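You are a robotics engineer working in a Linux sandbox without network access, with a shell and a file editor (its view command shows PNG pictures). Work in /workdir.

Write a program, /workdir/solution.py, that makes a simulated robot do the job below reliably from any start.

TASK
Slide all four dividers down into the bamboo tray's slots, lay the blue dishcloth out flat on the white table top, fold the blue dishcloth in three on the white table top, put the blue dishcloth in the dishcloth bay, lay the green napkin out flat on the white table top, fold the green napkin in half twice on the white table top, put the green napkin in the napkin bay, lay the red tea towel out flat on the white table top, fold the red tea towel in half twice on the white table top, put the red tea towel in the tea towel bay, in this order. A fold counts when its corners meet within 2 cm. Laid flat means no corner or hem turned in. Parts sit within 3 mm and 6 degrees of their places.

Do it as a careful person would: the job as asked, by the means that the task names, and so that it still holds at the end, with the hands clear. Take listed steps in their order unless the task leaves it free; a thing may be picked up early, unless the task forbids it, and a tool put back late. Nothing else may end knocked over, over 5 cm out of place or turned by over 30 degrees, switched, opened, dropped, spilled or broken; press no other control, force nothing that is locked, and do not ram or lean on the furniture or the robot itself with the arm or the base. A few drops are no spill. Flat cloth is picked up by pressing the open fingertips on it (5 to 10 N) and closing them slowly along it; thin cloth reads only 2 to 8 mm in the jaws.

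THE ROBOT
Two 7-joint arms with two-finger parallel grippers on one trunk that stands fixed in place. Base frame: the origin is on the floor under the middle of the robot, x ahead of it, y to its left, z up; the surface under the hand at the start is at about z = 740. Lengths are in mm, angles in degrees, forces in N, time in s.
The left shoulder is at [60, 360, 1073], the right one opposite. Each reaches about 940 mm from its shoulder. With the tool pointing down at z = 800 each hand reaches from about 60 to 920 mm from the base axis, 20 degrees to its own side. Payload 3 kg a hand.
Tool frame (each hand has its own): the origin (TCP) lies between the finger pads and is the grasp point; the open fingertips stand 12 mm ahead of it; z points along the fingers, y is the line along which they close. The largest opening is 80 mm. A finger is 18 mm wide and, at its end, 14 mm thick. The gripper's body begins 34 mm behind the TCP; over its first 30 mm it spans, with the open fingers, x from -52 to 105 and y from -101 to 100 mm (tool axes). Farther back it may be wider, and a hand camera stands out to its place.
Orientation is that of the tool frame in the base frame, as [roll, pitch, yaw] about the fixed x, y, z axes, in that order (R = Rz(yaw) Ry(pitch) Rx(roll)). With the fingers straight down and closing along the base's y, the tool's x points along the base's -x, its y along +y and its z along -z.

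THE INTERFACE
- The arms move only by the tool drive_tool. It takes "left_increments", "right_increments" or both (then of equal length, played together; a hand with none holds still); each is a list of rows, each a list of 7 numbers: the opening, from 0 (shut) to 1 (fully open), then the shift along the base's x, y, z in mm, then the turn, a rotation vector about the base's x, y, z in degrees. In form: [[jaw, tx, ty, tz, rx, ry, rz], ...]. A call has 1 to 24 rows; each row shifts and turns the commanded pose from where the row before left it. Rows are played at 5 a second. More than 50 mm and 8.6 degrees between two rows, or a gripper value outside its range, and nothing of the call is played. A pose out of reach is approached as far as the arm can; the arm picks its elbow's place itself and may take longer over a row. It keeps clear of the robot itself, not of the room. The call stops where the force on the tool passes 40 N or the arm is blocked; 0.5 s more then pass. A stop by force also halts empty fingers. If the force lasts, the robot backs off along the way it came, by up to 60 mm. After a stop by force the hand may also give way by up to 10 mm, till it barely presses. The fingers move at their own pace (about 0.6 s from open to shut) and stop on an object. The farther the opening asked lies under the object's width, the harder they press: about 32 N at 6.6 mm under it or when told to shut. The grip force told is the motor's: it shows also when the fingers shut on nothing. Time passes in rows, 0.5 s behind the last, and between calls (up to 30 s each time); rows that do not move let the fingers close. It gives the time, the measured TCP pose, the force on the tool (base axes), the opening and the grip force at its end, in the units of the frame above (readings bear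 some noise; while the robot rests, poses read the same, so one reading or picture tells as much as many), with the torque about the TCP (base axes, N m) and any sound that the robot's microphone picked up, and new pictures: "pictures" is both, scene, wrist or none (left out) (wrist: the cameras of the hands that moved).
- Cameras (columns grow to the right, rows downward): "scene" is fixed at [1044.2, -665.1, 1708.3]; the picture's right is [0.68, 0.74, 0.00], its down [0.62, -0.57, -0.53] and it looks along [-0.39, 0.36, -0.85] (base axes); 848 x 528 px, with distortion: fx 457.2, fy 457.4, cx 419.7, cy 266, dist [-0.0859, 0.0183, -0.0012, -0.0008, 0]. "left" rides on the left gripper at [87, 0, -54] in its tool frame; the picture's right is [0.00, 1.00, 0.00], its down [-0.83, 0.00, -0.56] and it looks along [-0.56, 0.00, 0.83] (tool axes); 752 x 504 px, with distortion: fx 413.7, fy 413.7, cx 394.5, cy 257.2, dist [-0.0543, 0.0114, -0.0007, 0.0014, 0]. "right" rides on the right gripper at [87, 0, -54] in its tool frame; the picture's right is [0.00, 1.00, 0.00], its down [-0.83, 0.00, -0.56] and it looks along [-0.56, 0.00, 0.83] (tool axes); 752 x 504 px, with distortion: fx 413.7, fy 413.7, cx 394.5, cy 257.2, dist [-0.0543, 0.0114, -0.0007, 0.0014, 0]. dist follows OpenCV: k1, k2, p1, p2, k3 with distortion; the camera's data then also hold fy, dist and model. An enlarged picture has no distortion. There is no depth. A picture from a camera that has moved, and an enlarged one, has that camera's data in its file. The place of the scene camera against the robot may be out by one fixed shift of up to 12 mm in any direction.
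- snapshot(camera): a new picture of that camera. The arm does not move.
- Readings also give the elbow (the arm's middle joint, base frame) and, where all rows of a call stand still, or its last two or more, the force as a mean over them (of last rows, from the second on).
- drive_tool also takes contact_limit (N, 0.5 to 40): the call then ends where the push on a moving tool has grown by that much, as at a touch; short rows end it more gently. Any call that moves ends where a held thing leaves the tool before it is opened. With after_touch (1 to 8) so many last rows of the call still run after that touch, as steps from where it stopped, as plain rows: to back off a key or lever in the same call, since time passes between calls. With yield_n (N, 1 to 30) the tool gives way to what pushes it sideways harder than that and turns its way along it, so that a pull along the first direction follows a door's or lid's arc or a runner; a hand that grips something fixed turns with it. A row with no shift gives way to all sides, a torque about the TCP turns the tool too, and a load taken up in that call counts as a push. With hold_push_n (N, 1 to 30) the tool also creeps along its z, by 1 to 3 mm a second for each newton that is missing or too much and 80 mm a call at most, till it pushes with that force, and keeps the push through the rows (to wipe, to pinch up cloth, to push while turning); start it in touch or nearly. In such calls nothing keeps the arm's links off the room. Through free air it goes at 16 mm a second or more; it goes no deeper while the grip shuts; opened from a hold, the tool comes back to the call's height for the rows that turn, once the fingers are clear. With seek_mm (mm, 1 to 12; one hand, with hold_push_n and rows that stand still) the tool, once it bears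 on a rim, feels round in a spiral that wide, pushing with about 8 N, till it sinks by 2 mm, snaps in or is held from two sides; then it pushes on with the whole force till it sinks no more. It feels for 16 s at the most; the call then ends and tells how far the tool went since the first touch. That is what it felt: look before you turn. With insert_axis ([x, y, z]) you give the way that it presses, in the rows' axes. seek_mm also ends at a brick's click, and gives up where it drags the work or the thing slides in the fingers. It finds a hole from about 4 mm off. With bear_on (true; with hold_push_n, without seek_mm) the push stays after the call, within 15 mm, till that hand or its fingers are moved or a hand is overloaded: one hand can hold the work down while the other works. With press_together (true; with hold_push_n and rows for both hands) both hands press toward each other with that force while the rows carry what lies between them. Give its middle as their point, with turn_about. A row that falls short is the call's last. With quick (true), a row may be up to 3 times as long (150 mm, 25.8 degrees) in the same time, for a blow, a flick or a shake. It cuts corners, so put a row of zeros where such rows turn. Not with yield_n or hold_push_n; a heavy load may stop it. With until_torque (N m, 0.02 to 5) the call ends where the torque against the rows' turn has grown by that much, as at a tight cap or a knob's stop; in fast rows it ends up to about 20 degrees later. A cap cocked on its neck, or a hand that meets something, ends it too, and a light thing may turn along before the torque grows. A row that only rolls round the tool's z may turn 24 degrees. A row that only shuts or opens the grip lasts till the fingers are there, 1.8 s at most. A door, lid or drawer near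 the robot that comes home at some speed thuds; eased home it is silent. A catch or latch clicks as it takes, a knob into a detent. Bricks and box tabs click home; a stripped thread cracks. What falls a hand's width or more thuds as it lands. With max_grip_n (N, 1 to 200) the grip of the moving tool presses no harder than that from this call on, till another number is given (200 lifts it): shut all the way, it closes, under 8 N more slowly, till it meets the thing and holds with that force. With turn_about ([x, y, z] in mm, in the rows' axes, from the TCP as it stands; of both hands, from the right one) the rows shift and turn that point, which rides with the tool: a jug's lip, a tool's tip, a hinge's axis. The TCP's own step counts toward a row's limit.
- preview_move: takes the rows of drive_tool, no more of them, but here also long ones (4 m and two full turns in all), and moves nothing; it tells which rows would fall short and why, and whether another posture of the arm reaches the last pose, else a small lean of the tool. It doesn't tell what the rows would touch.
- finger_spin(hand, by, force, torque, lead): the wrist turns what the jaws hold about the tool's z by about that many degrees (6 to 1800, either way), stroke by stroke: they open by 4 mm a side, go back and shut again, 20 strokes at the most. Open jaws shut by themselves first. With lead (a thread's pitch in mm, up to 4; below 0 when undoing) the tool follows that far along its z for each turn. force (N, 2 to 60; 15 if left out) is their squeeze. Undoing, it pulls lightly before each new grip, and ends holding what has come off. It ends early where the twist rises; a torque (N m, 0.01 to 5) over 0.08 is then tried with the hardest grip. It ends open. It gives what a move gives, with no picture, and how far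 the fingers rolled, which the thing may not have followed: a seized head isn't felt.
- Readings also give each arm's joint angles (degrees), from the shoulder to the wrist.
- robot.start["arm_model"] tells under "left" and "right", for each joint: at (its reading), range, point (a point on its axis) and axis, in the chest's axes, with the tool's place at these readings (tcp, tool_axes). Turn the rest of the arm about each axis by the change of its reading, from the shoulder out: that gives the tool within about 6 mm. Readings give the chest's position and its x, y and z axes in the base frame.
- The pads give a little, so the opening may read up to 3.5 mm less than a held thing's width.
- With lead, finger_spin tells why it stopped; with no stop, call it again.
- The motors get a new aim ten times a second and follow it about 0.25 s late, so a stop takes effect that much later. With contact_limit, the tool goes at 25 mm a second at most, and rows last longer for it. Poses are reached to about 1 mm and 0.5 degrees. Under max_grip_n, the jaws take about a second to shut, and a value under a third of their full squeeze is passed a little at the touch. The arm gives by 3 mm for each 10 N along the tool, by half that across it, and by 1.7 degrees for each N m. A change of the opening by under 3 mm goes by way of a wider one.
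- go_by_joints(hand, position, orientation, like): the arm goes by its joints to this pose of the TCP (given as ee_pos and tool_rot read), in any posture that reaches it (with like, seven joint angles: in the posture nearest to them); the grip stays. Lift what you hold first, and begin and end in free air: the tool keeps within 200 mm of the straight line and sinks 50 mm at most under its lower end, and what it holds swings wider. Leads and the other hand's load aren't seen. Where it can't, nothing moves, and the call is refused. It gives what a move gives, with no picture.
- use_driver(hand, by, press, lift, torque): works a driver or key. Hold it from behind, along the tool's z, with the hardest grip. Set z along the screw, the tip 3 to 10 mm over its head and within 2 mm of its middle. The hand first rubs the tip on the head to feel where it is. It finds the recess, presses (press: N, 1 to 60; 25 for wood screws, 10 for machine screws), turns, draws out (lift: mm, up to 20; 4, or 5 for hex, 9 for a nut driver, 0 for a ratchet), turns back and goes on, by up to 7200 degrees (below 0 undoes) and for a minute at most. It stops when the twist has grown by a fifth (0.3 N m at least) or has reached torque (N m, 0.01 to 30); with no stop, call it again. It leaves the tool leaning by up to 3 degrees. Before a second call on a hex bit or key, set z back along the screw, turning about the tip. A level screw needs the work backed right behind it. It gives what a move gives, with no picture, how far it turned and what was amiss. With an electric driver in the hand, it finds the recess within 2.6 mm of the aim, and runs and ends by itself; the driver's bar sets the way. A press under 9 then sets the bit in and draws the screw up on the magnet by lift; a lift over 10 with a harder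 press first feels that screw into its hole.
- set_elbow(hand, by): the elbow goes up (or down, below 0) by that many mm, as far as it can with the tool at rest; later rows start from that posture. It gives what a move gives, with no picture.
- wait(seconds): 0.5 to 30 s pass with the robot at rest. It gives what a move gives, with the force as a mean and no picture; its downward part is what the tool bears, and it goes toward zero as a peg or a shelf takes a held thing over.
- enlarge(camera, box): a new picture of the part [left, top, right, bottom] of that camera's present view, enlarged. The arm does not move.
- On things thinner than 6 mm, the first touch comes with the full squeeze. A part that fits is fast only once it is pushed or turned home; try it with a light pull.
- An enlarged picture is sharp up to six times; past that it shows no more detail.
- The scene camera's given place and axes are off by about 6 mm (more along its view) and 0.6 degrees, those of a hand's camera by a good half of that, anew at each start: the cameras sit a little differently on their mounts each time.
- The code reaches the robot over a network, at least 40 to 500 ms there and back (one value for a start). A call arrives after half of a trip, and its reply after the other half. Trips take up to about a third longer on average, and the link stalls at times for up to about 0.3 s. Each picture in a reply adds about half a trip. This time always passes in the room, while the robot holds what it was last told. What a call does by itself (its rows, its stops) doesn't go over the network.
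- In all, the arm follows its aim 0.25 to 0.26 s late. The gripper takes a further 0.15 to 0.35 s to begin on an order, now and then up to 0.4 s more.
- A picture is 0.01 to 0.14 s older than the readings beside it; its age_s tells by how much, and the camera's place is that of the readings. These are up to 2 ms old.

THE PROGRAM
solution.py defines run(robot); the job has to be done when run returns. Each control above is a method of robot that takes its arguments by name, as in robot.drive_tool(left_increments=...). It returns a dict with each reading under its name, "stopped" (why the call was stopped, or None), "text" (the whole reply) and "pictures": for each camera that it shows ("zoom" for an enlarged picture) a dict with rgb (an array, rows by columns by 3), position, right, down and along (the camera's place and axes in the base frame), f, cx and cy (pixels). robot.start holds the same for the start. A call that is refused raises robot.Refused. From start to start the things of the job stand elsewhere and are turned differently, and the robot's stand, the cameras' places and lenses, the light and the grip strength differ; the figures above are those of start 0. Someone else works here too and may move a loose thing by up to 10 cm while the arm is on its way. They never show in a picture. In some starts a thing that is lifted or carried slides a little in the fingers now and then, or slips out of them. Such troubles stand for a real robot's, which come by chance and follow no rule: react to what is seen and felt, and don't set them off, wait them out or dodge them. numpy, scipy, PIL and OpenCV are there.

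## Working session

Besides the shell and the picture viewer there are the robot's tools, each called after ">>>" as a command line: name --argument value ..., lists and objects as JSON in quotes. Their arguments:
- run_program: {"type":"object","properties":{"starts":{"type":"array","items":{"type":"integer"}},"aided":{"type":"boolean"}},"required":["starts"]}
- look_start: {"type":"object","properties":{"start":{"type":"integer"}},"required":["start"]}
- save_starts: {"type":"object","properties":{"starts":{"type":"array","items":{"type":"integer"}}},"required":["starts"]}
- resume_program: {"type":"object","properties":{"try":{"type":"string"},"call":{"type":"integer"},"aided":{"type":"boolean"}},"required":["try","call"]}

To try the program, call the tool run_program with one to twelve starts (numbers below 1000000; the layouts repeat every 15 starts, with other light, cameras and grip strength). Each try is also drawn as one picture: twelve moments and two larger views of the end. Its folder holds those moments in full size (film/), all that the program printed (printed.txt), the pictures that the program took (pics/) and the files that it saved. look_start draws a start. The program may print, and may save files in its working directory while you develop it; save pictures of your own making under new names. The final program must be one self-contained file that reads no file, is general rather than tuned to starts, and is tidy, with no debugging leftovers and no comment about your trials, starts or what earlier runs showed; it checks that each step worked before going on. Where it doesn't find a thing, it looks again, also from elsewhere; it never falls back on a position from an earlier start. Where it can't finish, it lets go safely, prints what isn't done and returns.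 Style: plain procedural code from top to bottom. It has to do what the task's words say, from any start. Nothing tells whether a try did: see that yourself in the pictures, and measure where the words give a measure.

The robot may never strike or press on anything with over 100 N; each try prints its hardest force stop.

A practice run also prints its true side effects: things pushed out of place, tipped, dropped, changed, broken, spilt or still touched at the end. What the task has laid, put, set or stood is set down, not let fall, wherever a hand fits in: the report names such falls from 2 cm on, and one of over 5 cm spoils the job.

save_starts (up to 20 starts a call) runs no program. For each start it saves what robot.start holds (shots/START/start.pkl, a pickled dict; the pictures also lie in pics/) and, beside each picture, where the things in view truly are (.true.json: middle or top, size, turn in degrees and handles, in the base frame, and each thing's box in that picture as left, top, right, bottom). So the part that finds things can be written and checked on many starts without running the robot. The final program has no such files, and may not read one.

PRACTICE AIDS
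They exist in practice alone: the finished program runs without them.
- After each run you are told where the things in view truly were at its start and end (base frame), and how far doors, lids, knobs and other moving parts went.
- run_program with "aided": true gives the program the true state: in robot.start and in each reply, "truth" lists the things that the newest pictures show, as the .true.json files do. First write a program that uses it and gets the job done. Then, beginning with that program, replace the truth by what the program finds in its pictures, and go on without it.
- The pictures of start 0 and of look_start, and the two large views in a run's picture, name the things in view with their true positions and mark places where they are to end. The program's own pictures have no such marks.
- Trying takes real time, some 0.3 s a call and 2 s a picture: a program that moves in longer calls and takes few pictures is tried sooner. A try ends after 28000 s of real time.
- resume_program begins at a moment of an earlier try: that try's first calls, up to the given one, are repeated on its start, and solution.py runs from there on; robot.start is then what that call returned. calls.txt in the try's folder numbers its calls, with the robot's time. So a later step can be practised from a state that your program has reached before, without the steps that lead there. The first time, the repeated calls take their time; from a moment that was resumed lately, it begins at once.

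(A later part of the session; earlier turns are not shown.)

```bash
cd /workdir && cat src/d_dividers.py
```

```text
# ---------------------------------------------------------------- putting the dividers in

GRIP_HEIGHT = 36.0
CARRY_HEIGHT = TABLE + TRAY_RIM + GRIP_HEIGHT + 22


def survey():
    """Find the table's edge and the tray, and learn how the right camera sits on its mount."""
    views, pose = [], None
    for target, tilt in (((700, -480), 24), ((620, -300), 0), ((620, -650), 0)):
        if pose is None:
            views.append(look("right", target, 500, 0, park("left"), tilts=(tilt,)))
            state["edge"] = table_edge(views)
            pose = None if state["edge"] is None else search_tray(views)
    for _ in range(3):
        if pose is None:
            return False
        views = [look("right", pose[:2] + [20, 0], 420, 170),
                 look("right", pose[:2] + [0, 20], 420, 90),
                 look("right", pose[:2] + [-80, 170], 420, 90),
                 look("right", pose[:2] + [-80, -150], 420, 90),
                 look("right", pose[:2] + [-100, 20], 300, 50, tilts=(34,)),
                 look("right", pose[:2] + [-110, 0], 380, 0, tilts=(20,))]
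        pose = search_tray(views[1:2])
        if pose is not None:
            pose = fit_outline(views[1:2], TRAY, pose, (16, 6))[0]
            pose, points, mount = fit_outline(views, TRAY, pose, (14, 8, 4, 2), calibrate=True)
            views = [remounted(v, mount) for v in views]
            if all(len(fit_outline([v], TRAY, pose, (2,), free=[])[1]) > 30 for v in views):
                break
    else:
        return False
    state["mount"]["right"] = mount
    state["edge"] = table_edge(views) or state["edge"]
    state["tray"] = pose
    labels = [placed(pose, [[(side * x + dx, y, TRAY_FLOOR) for y in range(-44, 45, 2)]
                            for x, _ in BAYS.values() for dx in (-5, 0, 5)]) for side in (1, -1)]
    lettering = [np.abs(np.diff(sample(views[1]["logs"], project(views[1], p))[..., 0], 2)).mean() for p in labels]
    state["way round"] = 1 if lettering[0] > lettering[1] else -1
    note("calibrated", pose, len(points), mount, lettering, state["edge"])
    return True


def locate_tray():
    """Measure the tray's pose anew; gives the picture, or None where the tray isn't found."""
    for height, yaw in ((420, 90), (480, 150), (500, 30)):
        view = look("right", state["tray"][:2] + [0, 20], height, yaw)
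        pose, points, _ = fit_outline([view], tray_shape(), state["tray"], (10, 4, 2))
        if not tray_is_pinned(points):
            pose = search_tray([view])
            if pose is None:
                continue
            pose, points, _ = fit_outline([view], tray_shape(), pose, (24, 10, 4, 2))
        if tray_is_pinned(points):
            state["tray"] = pose
            note("tray", pose[[0, 1, 3]], len(points))
            return view
    return None


def slot_place(n, tray=None):
    return placed(state["tray"] if tray is None else tray, [slot_offset(n), 0, 0])


def holds(hand, width):
    return abs(opening(hand) - width) < 4


def let_go_of_wood(hand="right", gap=28):
    go(way(hand, jaw=gap), way(hand, at(aim(hand)[0], max(aim(hand)[0][2], CARRY_HEIGHT) + 10), speed=200))


def slide_tray(goal):
    """Slide the tray over the table to a pose, by the seated divider that is best in reach."""
    def ease(n):
        ends = [slot_place(n, pose) + (TRAY_RIM + 30) * UP for pose in (state["tray"], goal)]
        return min(0, *[reach_margin("right", p, DOWN) for p in ends]) - abs(slot_offset(n)) / 50

    n = max(state["filled"], key=ease)
    grip, R = slot_place(n) + (TRAY_RIM - 3) * UP, tool(state["tray"][3] + 90)
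    go(way("right", at(grip, CARRY_HEIGHT), R, 28, speed=450))
    if not go(way("right", grip + 22 * UP), way("right", grip, speed=60))["stopped"]:
        go(way("right", jaw=0))
        if holds("right", DIVIDER_THICKNESS):
            go(way("right", at(slot_place(n, goal), grip[2]), tool(goal[3] + 90), speed=110))
            state["tray"] = goal.copy()
    let_go_of_wood()


def finger_room(p, R, gap, others):
    """How far the open fingers stay from the tray and from the other dividers."""
    points = [(x, side * (gap / 2 + y), z) for x in (-9, 9) for side in (-1, 1)
              for y, z in ((0, 12), (7, 12), (14, 12), (7, 4), (14, 4), (14, -4), (19, -11), (24, -18), (12, -18), (30, -28))]
    things = [(tray_shape(), state["tray"])] + [(DIVIDER, other) for other in others]
    return min(distance_to(shape, pose, p + np.array(points) @ R.T).min() for shape, pose in things)


def free_spot(views, others):
    """The pose in which a divider could stand clear of everything, where both hands reach it."""
    box = (state["edge"] + 15, 800, state["tray"][1] + 100, state["tray"][1] + 700)
    grid = plane_grid(box, TABLE + 20, 5.0)
    free = (table_map(views, box, TABLE, 5.0, lambda logs: is_table(logs) | is_walnut(logs, 55)) > 0.4) & ~inside_tray(grid, 5)
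    for other in others:
        free &= distance_to(DIVIDER, other, grid) > 3
    room = 5 * ndimage.distance_transform_edt(np.pad(ndimage.binary_closing(free, iterations=1), 1))[1:-1, 1:-1]
    far = np.maximum(np.linalg.norm(grid[..., :2] + [0, 55] - SHOULDER["left"][:2], axis=-1) - 740, 0)
    best = (-np.inf, None)
    for yaw in range(60, 121, 3):
        line = np.zeros((61, 61), bool)
        line[tuple(np.int32(np.outer(heading(yaw)[:2], np.arange(-30, 31)) + 30.5))] = True
        score = np.minimum(ndimage.minimum_filter(room, footprint=line, mode="constant"), 55) - far / 3 - abs(yaw - 90) / 8
        if score.max() > best[0]:
            best = (score.max(), np.r_[grid.reshape(-1, 3)[score.argmax()], yaw, 0, 0])
    return best[1]


def stand_divider_down(hand, spot, R):
    """Stand the held divider on the table with the fingers over this spot, pressed level, and let go."""
    height = max(aim(hand)[0][2], CARRY_HEIGHT + 20)
    go(way(hand, at(aim(hand)[0], height), speed=120), way(hand, at(spot, height), R, speed=200))
    if opening(hand) > 8:
        go(way(hand, at(spot, TABLE + 75), speed=120))
        go(way(hand, at(spot, TABLE + FINGERTIP + 1), speed=25), contact_limit=8)
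    let_go_of_wood(hand, max(opening(hand) + 12, 24))


def fetch_divider(pose):
    """Draw a divider that stands beyond upright reach nearer, with the hand leaning out to it."""
    yaw = pose[3] % 180
    choices = [(lean, along) for lean in range(0, 23, 2) for along in sorted(range(-120, 121, 20), key=abs)]
    choices.sort(key=lambda c: c[0] + abs(c[1]) / 12)
    margins = [reach_margin("right", placed(pose, [along, 0, 13]), tool(yaw, lean, yaw - 90)) for lean, along in choices]
    lean, along = choices[int(np.argmax(np.minimum(margins, 1)))]
    grip, R = placed(pose, [along, 0, 13]), tool(yaw, lean, yaw - 90)
    note("fetch", pose[[0, 1, 3]], lean, along)
    go(way("right", grip - 80 * R[:, 2] - 15 * heading(yaw - 90), R, 44, speed=450))
    if not go(way("right", grip - 25 * R[:, 2]), way("right", grip, speed=100))["stopped"]:
        go(way("right", jaw=0))
        if holds("right", DIVIDER_THICKNESS):
            nearer = grip + [min(720 - pose[0], -60), 10, 1]
            go(way("right", grip + [-25, 0, 2], speed=80), way("right", nearer, tool(yaw), speed=120))
            go(way("right", nearer - 10 * UP, speed=25), contact_limit=4)
    let_go_of_wood(gap=36)


def pick_divider(pose):
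    """Measure a standing divider from right above, and lift it by its middle. Gives its pose, or None."""
    view = look("right", pose, 390, pose[3] % 180)
    near = standing_dividers([view], (pose[0] - 150, pose[0] + 150, pose[1] - 250, pose[1] + 250))
    near.sort(key=lambda p: distance_to(DIVIDER, p, pose[:3]))
    if not near or np.linalg.norm(near[0][:2] - pose[:2]) > 40:
        return None
    pose, points, _ = fit_outline([view], DIVIDER, near[0], (3, 2))
    note("pick", pose[[0, 1, 3]], len(points), (points[:, 1] > 5).sum(), (points[:, 1] < -5).sum(), (points[:, 0] > 149).sum(), (points[:, 0] < -149).sum())
    if min((points[:, 1] > 5).sum(), (points[:, 1] < -5).sum()) < 5 or (np.abs(points[:, 0]) > 149).sum() < 3:
        return None
    grip, R = at(pose, TABLE + GRIP_HEIGHT), tool(pose[3] % 180)
    gap = next((gap for gap in (34, 28, 23) if finger_room(grip, R, gap, near[1:]) > 5), 19)
    go(way("right", grip + 100 * UP, R, 60, speed=450), pictures="wrist")
    again, points, _ = fit_outline([view_of("right")], DIVIDER, pose, (10, 4))
    if len(points) < 12 or (np.abs(own_axes(pose, again[:3]))[:2] > [18, 6]).any():
        note("   again", again - pose, len(points))
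        return None
    go(way("right", grip + 22 * UP, jaw=gap), way("right", rows=1))
    if not go(way("right", grip + 12 * UP), way("right", grip, speed=60))["stopped"]:
        go(way("right", jaw=0))
        if holds("right", DIVIDER_THICKNESS):
            state["off middle"] = (position("right") - pose[:3]) @ heading(pose[3] % 180)
            state["grip height"] = position("right")[2] - TABLE
            room = min([distance_to(DIVIDER, other, spine(pose)).min() for other in near[1:]], default=100)
            inward = np.clip(state["edge"] + 75 - spine(pose)[:, 0].min(), 0, max(room - 30, 0))
            pose[0] += inward
            go(way("right", grip + [inward, 0, 1], speed=120), way("right", at(pose, CARRY_HEIGHT), speed=150))
            return pose
    let_go_of_wood(gap=gap)
    return None


def insert_divider(n, shift):
    """Slide the held divider into slot n, beginning this far across from the slot's middle.

    It is rolled and tipped so that one lower corner dips between the ribs, shifted along itself till that end meets
    the wall, levelled, shifted across till it meets the ribs, and then stood upright and pushed down."""
    yaw = state["tray"][3]
    across, along = heading(yaw), heading(yaw + 90)
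    upright = tool(yaw + 90)
    low_edge = upright.T @ (-6 * across - state["grip height"] * UP)
    middle = slot_place(n) + state["off middle"] * along

    def rolled(edge, roll, tip=0.0, **pace):
        R = turn(across, -tip) @ tool(yaw + 90, roll, yaw)
        return way("right", edge - R @ low_edge, R, **pace)

    edge = middle + shift * across + (TRAY_RIM + 1.2) * UP
    before, beyond = edge - 5.5 * along, edge + 4.5 * along
    if holds("right", DIVIDER_THICKNESS):
        go(way("right", at(middle, CARRY_HEIGHT), upright, speed=220), rolled(before + 12 * UP, 15, 2), rolled(before, 15, 2, rows=3),
           rolled(before, 15, 2), rolled(beyond, 15, 2, rows=5), rolled(beyond - 4.5 * UP, 15, rows=3))
    if not holds("right", DIVIDER_THICKNESS):
        return False
    z0, f0 = position("right")[2], np.r_[state["reply"]["right_force"], state["reply"]["right_torque"][0] * 10]
    edge = beyond - 4.5 * UP
    go(rolled(edge, 15, rows=3), rolled(edge - 2 * along - (shift + 13) * across, 15, rows=7), hold_push_n=3)
    z1, f1 = position("right")[2], np.r_[state["reply"]["right_force"], state["reply"]["right_torque"][0] * 10]
    edge = aim("right")[0] + aim("right")[1] @ low_edge
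    go(*[rolled(edge, roll) for roll in (12, 9, 6, 3, 0)], hold_push_n=3)
    z2 = position("right")[2]
    seat = TABLE + TRAY_FLOOR + state["grip height"]
    if holds("right", DIVIDER_THICKNESS):
        go(way("right", at(aim("right")[0] + 0.5 * across, seat - 6), upright, speed=25), contact_limit=8)
    note("insert", n, shift, np.round([z1 - z0, z2 - z0, position("right")[2] - seat], 1), f0, f1, state["reply"]["right_torque"][0], opening("right"))
    if not holds("right", DIVIDER_THICKNESS) or position("right")[2] > seat + 4:
        return False
    go(way("right", at(middle, seat), speed=25))
    let_go_of_wood()
    return True


def turn_divider_over(spot):
    """Pass a divider that the right hand holds flat to the left one, which stands it on its edge."""
    giving, taking = tool(180, 45, 90), tool(0, 45, -90)
    p = np.array([700.0, state["tray"][1] + TRAY_WIDTH + 70, 880.0])
    grip = p + [-110, 0, 0] + 6 * giving[:, 2] - 10 * taking[:, 2]
    go(way("right", at(p, 900), tool(135), speed=200), both(way("right", p, giving), way("left", grip - 130 * taking[:, 2], taking, 64)))
    if holds("right", DIVIDER_HEIGHT):
        go(way("left", grip, speed=100))
        go(way("left", jaw=0))
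    note("handover", opening("left"), opening("right"), state["reply"]["left_force"])
    if holds("left", DIVIDER_THICKNESS):
        go(way("right", jaw=75), way("right", p - 80 * giving[:, 2], speed=150), way("right", p + [-60, -230, 130], tool(110), speed=400))
        go(way("left", R=tool(0)))
        stand_divider_down("left", spot[:3] + (110 - state["off middle"]) * heading(spot[3]), tool(spot[3] - 180))
    else:
        go(way("left", jaw=70), way("left", grip - 130 * taking[:, 2]), park("left"))
        stand_divider_down("right", spot[:3] - state["off middle"] * heading(spot[3]), tool(spot[3]))
    go(way("left", at(aim("left")[0], 950), jaw=80, speed=400), park("left"))


def shift_stray(pose, height, standing):
    """Press on a divider that the fingers can't take, and draw it into reach, or toward the side with more room."""
    def room(p):
        return min(distance_to(shape, place, at(p, TABLE + 40)) for shape, place in
                   [(tray_shape()[3:] or tray_shape(), state["tray"])] + [(DIVIDER, other) for other in standing])

    top, yaw = pose[:3] + height / 2 * UP, pose[3] % 180
    beyond = -reach_margin("right", top + 40 * UP, DOWN)
    if beyond < 10:
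        shift, R = max((side * 28 * heading(yaw + 90) for side in (1, -1)), key=lambda s: room(top + 0.6 * s)), tool(yaw)
    elif inside_tray(top) and state["filled"] and state["tray"][0] > state["edge"] + 150:
        slide_tray(state["tray"] - [min(beyond + 30, state["tray"][0] - state["edge"] - 110), 0, 0, 0, 0, 0])
        return True
    else:
        behind = state["tray"][1] + TRAY_WIDTH / 2 + 25 - spine(pose)[:, 1].min()
        shift = np.array([0, behind + 10, 0]) if behind > 15 and not inside_tray(top) else np.array([-beyond - 50, 0, 0])
        top = top + 40 * (shift[1] > 0) * heading(yaw)
        R = reaching("right", top + np.maximum(shift, 0) + 20 * UP, tool(180))
    go(way("right", top - 80 * R[:, 2], R, 0, speed=450), way("right", top - (FINGERTIP + 15) * R[:, 2], speed=120))
    go(way("right", rows=10), hold_push_n=5)
    go(way("right", aim("right")[0] + shift, speed=max(np.linalg.norm(shift) / 4, 30)), hold_push_n=5)
    go(way("right", aim("right")[0] - 90 * R[:, 2]))
    return True


def rescue_divider(views, standing):
    """Find a divider that lies or leans somewhere, and stand it on the table. Gives whether one was moved."""
    y = state["tray"][1]
    views = views + [look("right", (x, y + 40), 430, 90) for x in (500, 640, 800)]
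    for shape in DIVIDER_SHAPES:
        strays = stray_dividers(views, shape, (250, 1100, y - 260, y + 700), standing)
        note("strays", np.round(strays, 1).tolist())
        if strays:
            break
    else:
        return False
    pose, yaw = strays[0], strays[0][3] % 180
    close = [look("right", pose[:3] + side * heading(yaw + 90), 380, yaw) for side in (120, 0)]
    box = (pose[0] - 180, pose[0] + 180, pose[1] - 220, pose[1] + 220)
    guesses = [pose, pose + [0, 0, 0, 0, 0, 90]] + stray_dividers(close, shape, box, standing)[:1]
    strays = best_dividers(close + views, shape, guesses, (8, 4, 2), ANYHOW, 0.5, standing)
    note("closer", np.round(strays, 1).tolist())
    if not strays:
        return False
    pose, yaw = strays[0], strays[0][3] % 180
    axis = axes_of(pose)[:, 0] * -np.sign(axes_of(pose)[:, 0] @ heading(yaw))
    sine, cosine = np.abs(heading(pose[5])[1::-1])
    width, height = 12 * cosine + 41 * sine, 41 * cosine + 12 * sine
    flat, choices = width > height, []
    R = tool(yaw, np.clip(-math.degrees(math.asin(axis[2])), -10, 16) * (width > height), yaw)
    for along in range(-15, 91, 15) if flat else range(-75, 76, 15):
        p = pose[:3] + along * axis + (height / 2 - 6) * UP
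        p[2] = max(p[2], TABLE + FINGERTIP + 1.5 + TRAY_FLOOR * inside_tray(p, 35))
        for play in (22, 15, 9):
            room = min(finger_room(p, R, width + play, standing), play / 2, reach_margin("right", p, R) + 15)
            choices.append((room - abs(along - 55 * flat) / 30, room, along, width + play, p))
    _, room, along, gap, grip = max(choices, key=lambda c: c[0])
    note("rescue", flat, room, along, gap, grip)
    if room < 1:
        return shift_stray(pose, height, standing)
    spot = free_spot(views, standing)
    note("spot", spot)
    go(way("right", grip + 70 * UP, R, gap, speed=450), way("right", grip + 30 * UP))
    go(way("right", grip, speed=25), contact_limit=10)
    go(way("right", jaw=0))
    state["off middle"] = along
    note("gripped", opening("right"), position("right") - grip)
    if opening("right") > 8:
        go(way("right", at(grip, max(grip[2] + 40, CARRY_HEIGHT) + 45), speed=100))
    if holds("right", DIVIDER_HEIGHT):
        turn_divider_over(spot)
    elif opening("right") > 8:
        stand_divider_down("right", spot[:3] - along * heading(spot[3]), tool(spot[3]))
    else:
        let_go_of_wood()
    return True


def put_in_dividers():
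    """Fill the four slots, nearest first; the tray is drawn nearer for a slot beyond reach."""
    filled, waiting, doubt, fruitless, failures = state["filled"], [], False, 0, 0
    for _ in range(60):
        if len(filled) == 4 or fruitless == 3:
            break
        if not waiting:
            y = state["tray"][1] + TRAY_WIDTH / 2 + 210
            views = [look("right", (x + 50 * fruitless, y), 430, 90 - 25 * fruitless, tilts=(12, 24, 34)) for x in (540, 760)]
            waiting = standing_dividers(views, (0, 1100, y - 320, y + 420), 1.6 if doubt else 0.8)
            note("loose", np.round(waiting, 1)[:, [0, 1, 3]].tolist() if waiting else [])
            doubt = False
            if len(waiting) + len(filled) < 4 and locate_tray() is not None and rescue_divider(views, waiting):
                waiting, fruitless = [], 0
                continue
            fruitless = 0 if waiting else fruitless + 1
            if not waiting:
                continue
        waiting.sort(key=lambda p: reach_margin("right", p[:3], DOWN) - 130 * (spine(p)[:, 0].min() < state["edge"] + 40))
        pose = waiting.pop()
        if reach_margin("right", at(pose, TABLE + GRIP_HEIGHT + 100), DOWN) < 8:
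            fetch_divider(pose)
            waiting = []
            continue
        n = min((k for k in range(4) if k not in filled), key=lambda k: slot_place(k)[0])
        short = next(d for d in range(0, 600, 5) if reach_margin("right", at(slot_place(n), CARRY_HEIGHT) - [d, 0, 0], DOWN) > -3)
        if short and filled and locate_tray() is not None:
            slide_tray(state["tray"] - [short + 10, 0, 0, 0, 0, 0])
        if locate_tray() is None:
            break
        pose = pick_divider(pose)
        if pose is not None and insert_divider(n, (-1.2, 1.0, -3.2)[failures % 3]):
            filled.append(n)
            failures = 0
            continue
        waiting, doubt, failures = [], pose is None, failures + (pose is not None)
        if holds("right", DIVIDER_THICKNESS):
            stand_divider_down("right", pose, tool(pose[3] % 180))
        else:
            go(way("right", at(aim("right")[0], CARRY_HEIGHT + 60)))
    return len(filled) == 4


def put_tray_back():
    for _ in range(3):
        if not state["filled"] or locate_tray() is None or (np.abs(state["tray"] - state["home"])[ON_TABLE] < [8, 8, 3]).all():
            break
        slide_tray(state["home"])


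def calibrate_left_camera():
    """Learn how the left camera sits on its mount, from the tray, whose pose is known."""
    x, y = state["tray"][0], max(state["tray"][1] + 380, -80)
    go(way("right", [330, -620, 1100], tool(60), speed=450))
    views = []
    for eye, yaw, tilt in (((x - 130, y, 1060), -90, 34), ((x - 250, y - 40, 1100), -50, 34), ((x - 110, y + 20, 1150), -110, 28)):
        go(way("left", *camera_pose(eye, yaw, tilt), 80, speed=450), pictures="wrist")
        views.append(view_of("left"))
    _, points, mount = fit_outline(views, tray_shape(), state["tray"], (14, 8, 4, 2), [], True)
    if len(points) > 150 and np.abs(mount[:3]).max() < 11:
        state["mount"]["left"] = mount
    note("left", len(points), mount)
```

```bash
cd /workdir && cat tmp/vetos2.py; cat tmp/sumry.py; cat fake4.py | head -80
```

```text
import sys,glob,re,json; sys.path.insert(0,'/workdir')
import dev,cv2,numpy as np
ns={}; dev.load_src(ns); globals().update({k:v for k,v in ns.items() if not k.startswith('__')}); ims=[]
for d in sorted(glob.glob('runs/032_*')+glob.glob('runs/033_*')):
    cov=[]; S=None
    for l in open(d+'/notes.txt'):
        if ' CLOTH ' in l: name=l.split('CLOTH ')[1].strip()
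        if ' stretched ' in l: S=float(l.split()[4])
        if ' covered ' in l: cov.append((int(l[1:].split()[0]),float(l.split()[3]),S,name))
    snaps=[int(l.split()[0]) for l in open(d+'/calls.log') if ' snapshot ' in l]
    files=sorted(glob.glob(d+'/pics/*_scene.png'))[1:]
    y=float(re.search(r'calibrated \[\s*\S+\s+(\S+)',open(d+'/notes.txt').read()).group(1))+505; edge=460
    out=[]
    for n,c,span,name in cov:
        cam=dev.load(files[snaps.index(n)])
        length=250 if name[0]!='r' else 370 if span<250 else 260
        cs=[[x,y+yy,740] for x,yy in ((edge,-330),(1000,-330),(1000,330),(edge,330))]
        view=make_view(cam, cv2.fillConvexPoly(np.zeros(cam["rgb"].shape[:2], np.uint8), np.int32(project(cam, cs)), 1) > 0)
        box = (edge + 20, edge + length, y - span / 2 - 50, y + span / 2 + 50)
        cloth = ndimage.binary_opening(table_map([view], box, TABLE + 3, 4, colour_test(name)) > 0.5)
        points = np.r_[plane_grid(box, TABLE, 4)[cloth], [[edge-20,y+s*span/2,0] for s in (-1,1)]]
        hull = cv2.convexHull(np.float32(points[:, :2]))[:,0]
        c2=covers(hull, plane_grid((edge + 55, edge + length - 80, y - span/2 + 15, y + span/2 - 15), TABLE, 4)).mean()
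        out.append('%.2f>%.2f'%(c,c2))
        if abs(c2-c)>0.1 and c2>0.6:
            im=dev.top(ns,cam,(400,880,y-240,y+240),743,1.5,False)
            cv2.putText(im,'%s S%s c%.2f %.2f'%(d[-3:],span,c,c2),(3,310),0,0.5,(0,0,0),2); ims.append(im)
    print(d[-3:],np.round(json.load(open(d+'/pics/000_scene.json'))['position']),' '.join(out))
while len(ims)%5: ims.append(ims[0]*0)
cv2.imwrite('tmp/m.png',np.vstack([np.hstack(ims[i:i+5]) for i in range(0,len(ims),5)]))
import sys, glob, re
for d in sorted(glob.glob('runs/%s_*'%sys.argv[1])):
    out=[]
    for l in open(d+'/notes.txt'):
        m=re.match(r'\[(\d+) (\d+)\] (.*)',l)
        if not m:
            if 'Error' in l: out.append('!!'+l.strip())
            continue
        t,s=m.group(2),m.group(3)
        if s.startswith('DIVIDERS'): out.append('DIV %s@%s'%(s.split()[1],t))
        elif s.startswith('CLOTH'): out.append('\n   %s@%s:'%(s.split()[1],t))
        elif s.startswith('RESULT'): out.append('=> %s@%s'%(' '.join(s.split()[3:]),t))
        elif s.startswith('stretched'): out.append('S'+s.split()[2]+('!' if min(map(float,re.findall(r'\[([-\d.]+), ([-\d.]+)\]',s)[0]))<0.8 else ''))
        elif s.startswith('held'): out.append('' if min(map(float,re.findall(r"': \[([-\d.]+),",s)))>0.8 else 'lost')
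        elif s.startswith('VARIANT'): out.append('\n      V%s@%s'%(re.findall(r': (\d+)',s),t))
        elif s.startswith('wiped'): out.append('wiped')
        elif s.startswith('covered'): out.append('c'+s.split()[1]+('' if 'True' in s else '!'))
        elif s.startswith('pinch'):
            v=re.findall(r"'(\w)\w+': \[(\d+), [\d.]+, ([-\d.]+)\]",s); out.append('('+','.join('%s%s'%(h,'' if g=='60' else g)+('x' if not 0.8<float(w)<40 else '') for h,g,w in v)+')')
        elif s.startswith('shot'):
            m=re.match(r'shot (\d+) (.*?) area',s)
            if not m: out.append('NONE'); continue
            tag=m.group(2)
            if '>' in tag: out.append('#%s[%s@%s]'%(m.group(1),tag.split('> ')[1],t))
            elif tag.startswith('draw'): out.append('#%sD%s'%(m.group(1),tag.split()[1]))
            elif tag.startswith('take'): out.append('#%sT%s'%(m.group(1),tag.split()[2]))
            elif tag.startswith('partner'): out.append('#%sP'%m.group(1))
            elif tag.startswith('apex'): out.append('#%sA'%m.group(1))
            elif tag.startswith('wipe'): out.append('#%sW%s'%(m.group(1),tag.split()[1]))
            else: out.append('#%saside'%m.group(1))
        elif s.startswith('press_on missed'): out.append('MISS')
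        elif s.startswith('short'): out.append('short')
        elif s.startswith('crease'): out.append('crease')
    print(d.split('start')[1],' '.join(filter(None,out)))
"""Kinematic dry run of the cloth stage on scripted outlines: catches crashes, rows out of reach and hands too close."""
import sys, os, glob, fake, numpy as np, dev, cv2
from scipy.spatial.transform import Rotation
os.makedirs('/workdir/tmp/dry', exist_ok=True); os.chdir('/workdir/tmp/dry')
ns = {}; dev.load_src(ns); dev.hooks(ns, False); st = ns['state']; h_ = ns['heading']
name = list(ns['CLOTHS'])[int(sys.argv[1])]; ty = float(sys.argv[2]); portrait = len(sys.argv) > 3
f = fake.Fake('/workdir/runs/027_start90', 0, lambda s, h: 3.0); d = f.drive_tool
taut = []
def drive(**kw):
    if kw.get('contact_limit') == 2.5:
        want = taut.pop(0); now = f.r['left_ee_pos'][1] - f.r['right_ee_pos'][1]; e = (want + 8 - now) / 2
        kw['left_increments'] = [[0, 0, e / 4, 0, 0, 0, 0]] * 4; kw['right_increments'] = [[0, 0, -e / 4, 0, 0, 0, 0]] * 4
    for h in ('left', 'right'):
        p = np.array(f.r[h + '_ee_pos']); R = Rotation.from_euler('xyz', f.r[h + '_tool_rot'], degrees=True); worst = (0,); lean = (0,); low = (999,)
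        for row in kw.get(h + '_increments', []):
            p = p + row[1:4]; R = Rotation.from_rotvec(row[4:], degrees=True) * R; M = R.as_matrix()
            m = ns['reach_margin'](h, p, M); l = round(np.degrees(np.arccos(np.clip(-M[2, 2], -1, 1))))
            if m < worst[0]: worst = (m, p.round(), l)
            if l > lean[0] and row[0] == 0: lean = (l, p.round())
            z = min((p + M @ c)[2] for c in [(x, y, -34) for x in (-32, 32) for y in (-100, 100)] + [(105, y, -34) for y in (-30, 30)])
            if z < low[0]: low = (round(z), p.round(), l)
        if worst[0] < -2: print('   OUT OF REACH', h, worst, sys._getframe(2).f_code.co_name)
        if lean[0] > 30: print('   lean', h, lean, sys._getframe(2).f_code.co_name)
        if low[0] < 755: print('   LOW BODY', h, low, sys._getframe(2).f_code.co_name)
    kw.pop('pictures', None); r = d(**kw); r['left_force'] = r['right_force'] = [0, 0, 7.]
    if kw.get('contact_limit') == 2.5: r['stopped'] = 'taut'
    return r
f.drive_tool = drive; f.wait = lambda **kw: f.r
ns['begin'](f); st.update(edge=460, tray=np.array([752, ty, 740, 0, 0, 0.]), filled=[0, 1, 2, 3]); st['way round'] = 1; st['home'] = st['tray'].copy()
y0 = ns['work_place'](0)[1]
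def poly(q):
    q = [np.array([*p[:2], 742.]) for p in q]; n = len(q)
    if np.cross(q[1] - q[0], q[2] - q[1])[2] < 0: q = q[::-1]
    o = np.vstack([np.linspace(q[i], q[(i + 1) % n], int(np.linalg.norm(q[i] - q[(i + 1) % n])), endpoint=False) for i in range(n)])
    return ns['ndimage'].gaussian_filter1d(o, 1.5, axis=0, mode='wrap'), np.zeros(len(o), bool)
def rect(c, a, la, lb):
    return poly([np.array([*c, 742.]) + sa * la / 2 * h_(a) + sb * lb / 2 * h_(a + 90) for sa, sb in ((-1, -1), (1, -1), (1, 1), (-1, 1))])
a, b = ns['CLOTHS'][name]['sides']; D = np.hypot(a, b); A, B = (b, a) if portrait else (a, b)
def holder(): return [h for h in ns['HANDS'] if ns['has_cloth'](h)][0]
def kite():
    h = holder(); p = ns['position'](h); t = -102 * ns['SIDE'][h]
    return poly([p, p + (D - 20) * h_(t), p + (a - 15) * h_(t + 35 * ns['SIDE'][h])])
def apex():
    h = holder(); p = ns['position'](h); t = -90 * ns['SIDE'][h]
    return poly([p, p + (D - 40) * h_(t), p + (b - 20) * h_(t - np.degrees(np.arctan2(a, b)) * ns['SIDE'][h])])
taut += [D - 40, B - 35]
line = min(ns['bay_place'](name)[0], 735)
script = [lambda: rect((700, y0 + 300), 20, 110, 130), kite, apex, lambda: rect((455 + (A - 50) / 2, y0), 0, A - 50, B),
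          lambda: rect(((533 if name[0] == 'b' else 473 if portrait else 492) + A / 2, y0), 1, A, B)]
if name[0] == 'b': script += [lambda: rect((575, y0), 0, 85, 250)] * 2 + [lambda: rect(ns['bay_place'](name)[:2], 0, 85, 250)]
else: script += [lambda: rect((665, y0 + 20), 45, b, a / 2)] + [lambda: rect((720 - b / 4, y0), 0, b / 2, a / 2)] * 2 + [lambda: rect(ns['bay_place'](name)[:2], 90, b / 2, a / 2)]
it = iter(script); ns['outline_of'] = lambda *a: next(it)(); ns['view_of'] = lambda h: None; ns['locate_tray'] = lambda: 1
ns["holds"] = lambda *a: True; ns["scene_view"] = lambda c: None; ns["table_map"] = lambda *a: np.ones((9, 9))
print(ns['put_away'](name), f.r['right_ee_pos'], st['tray'])
```

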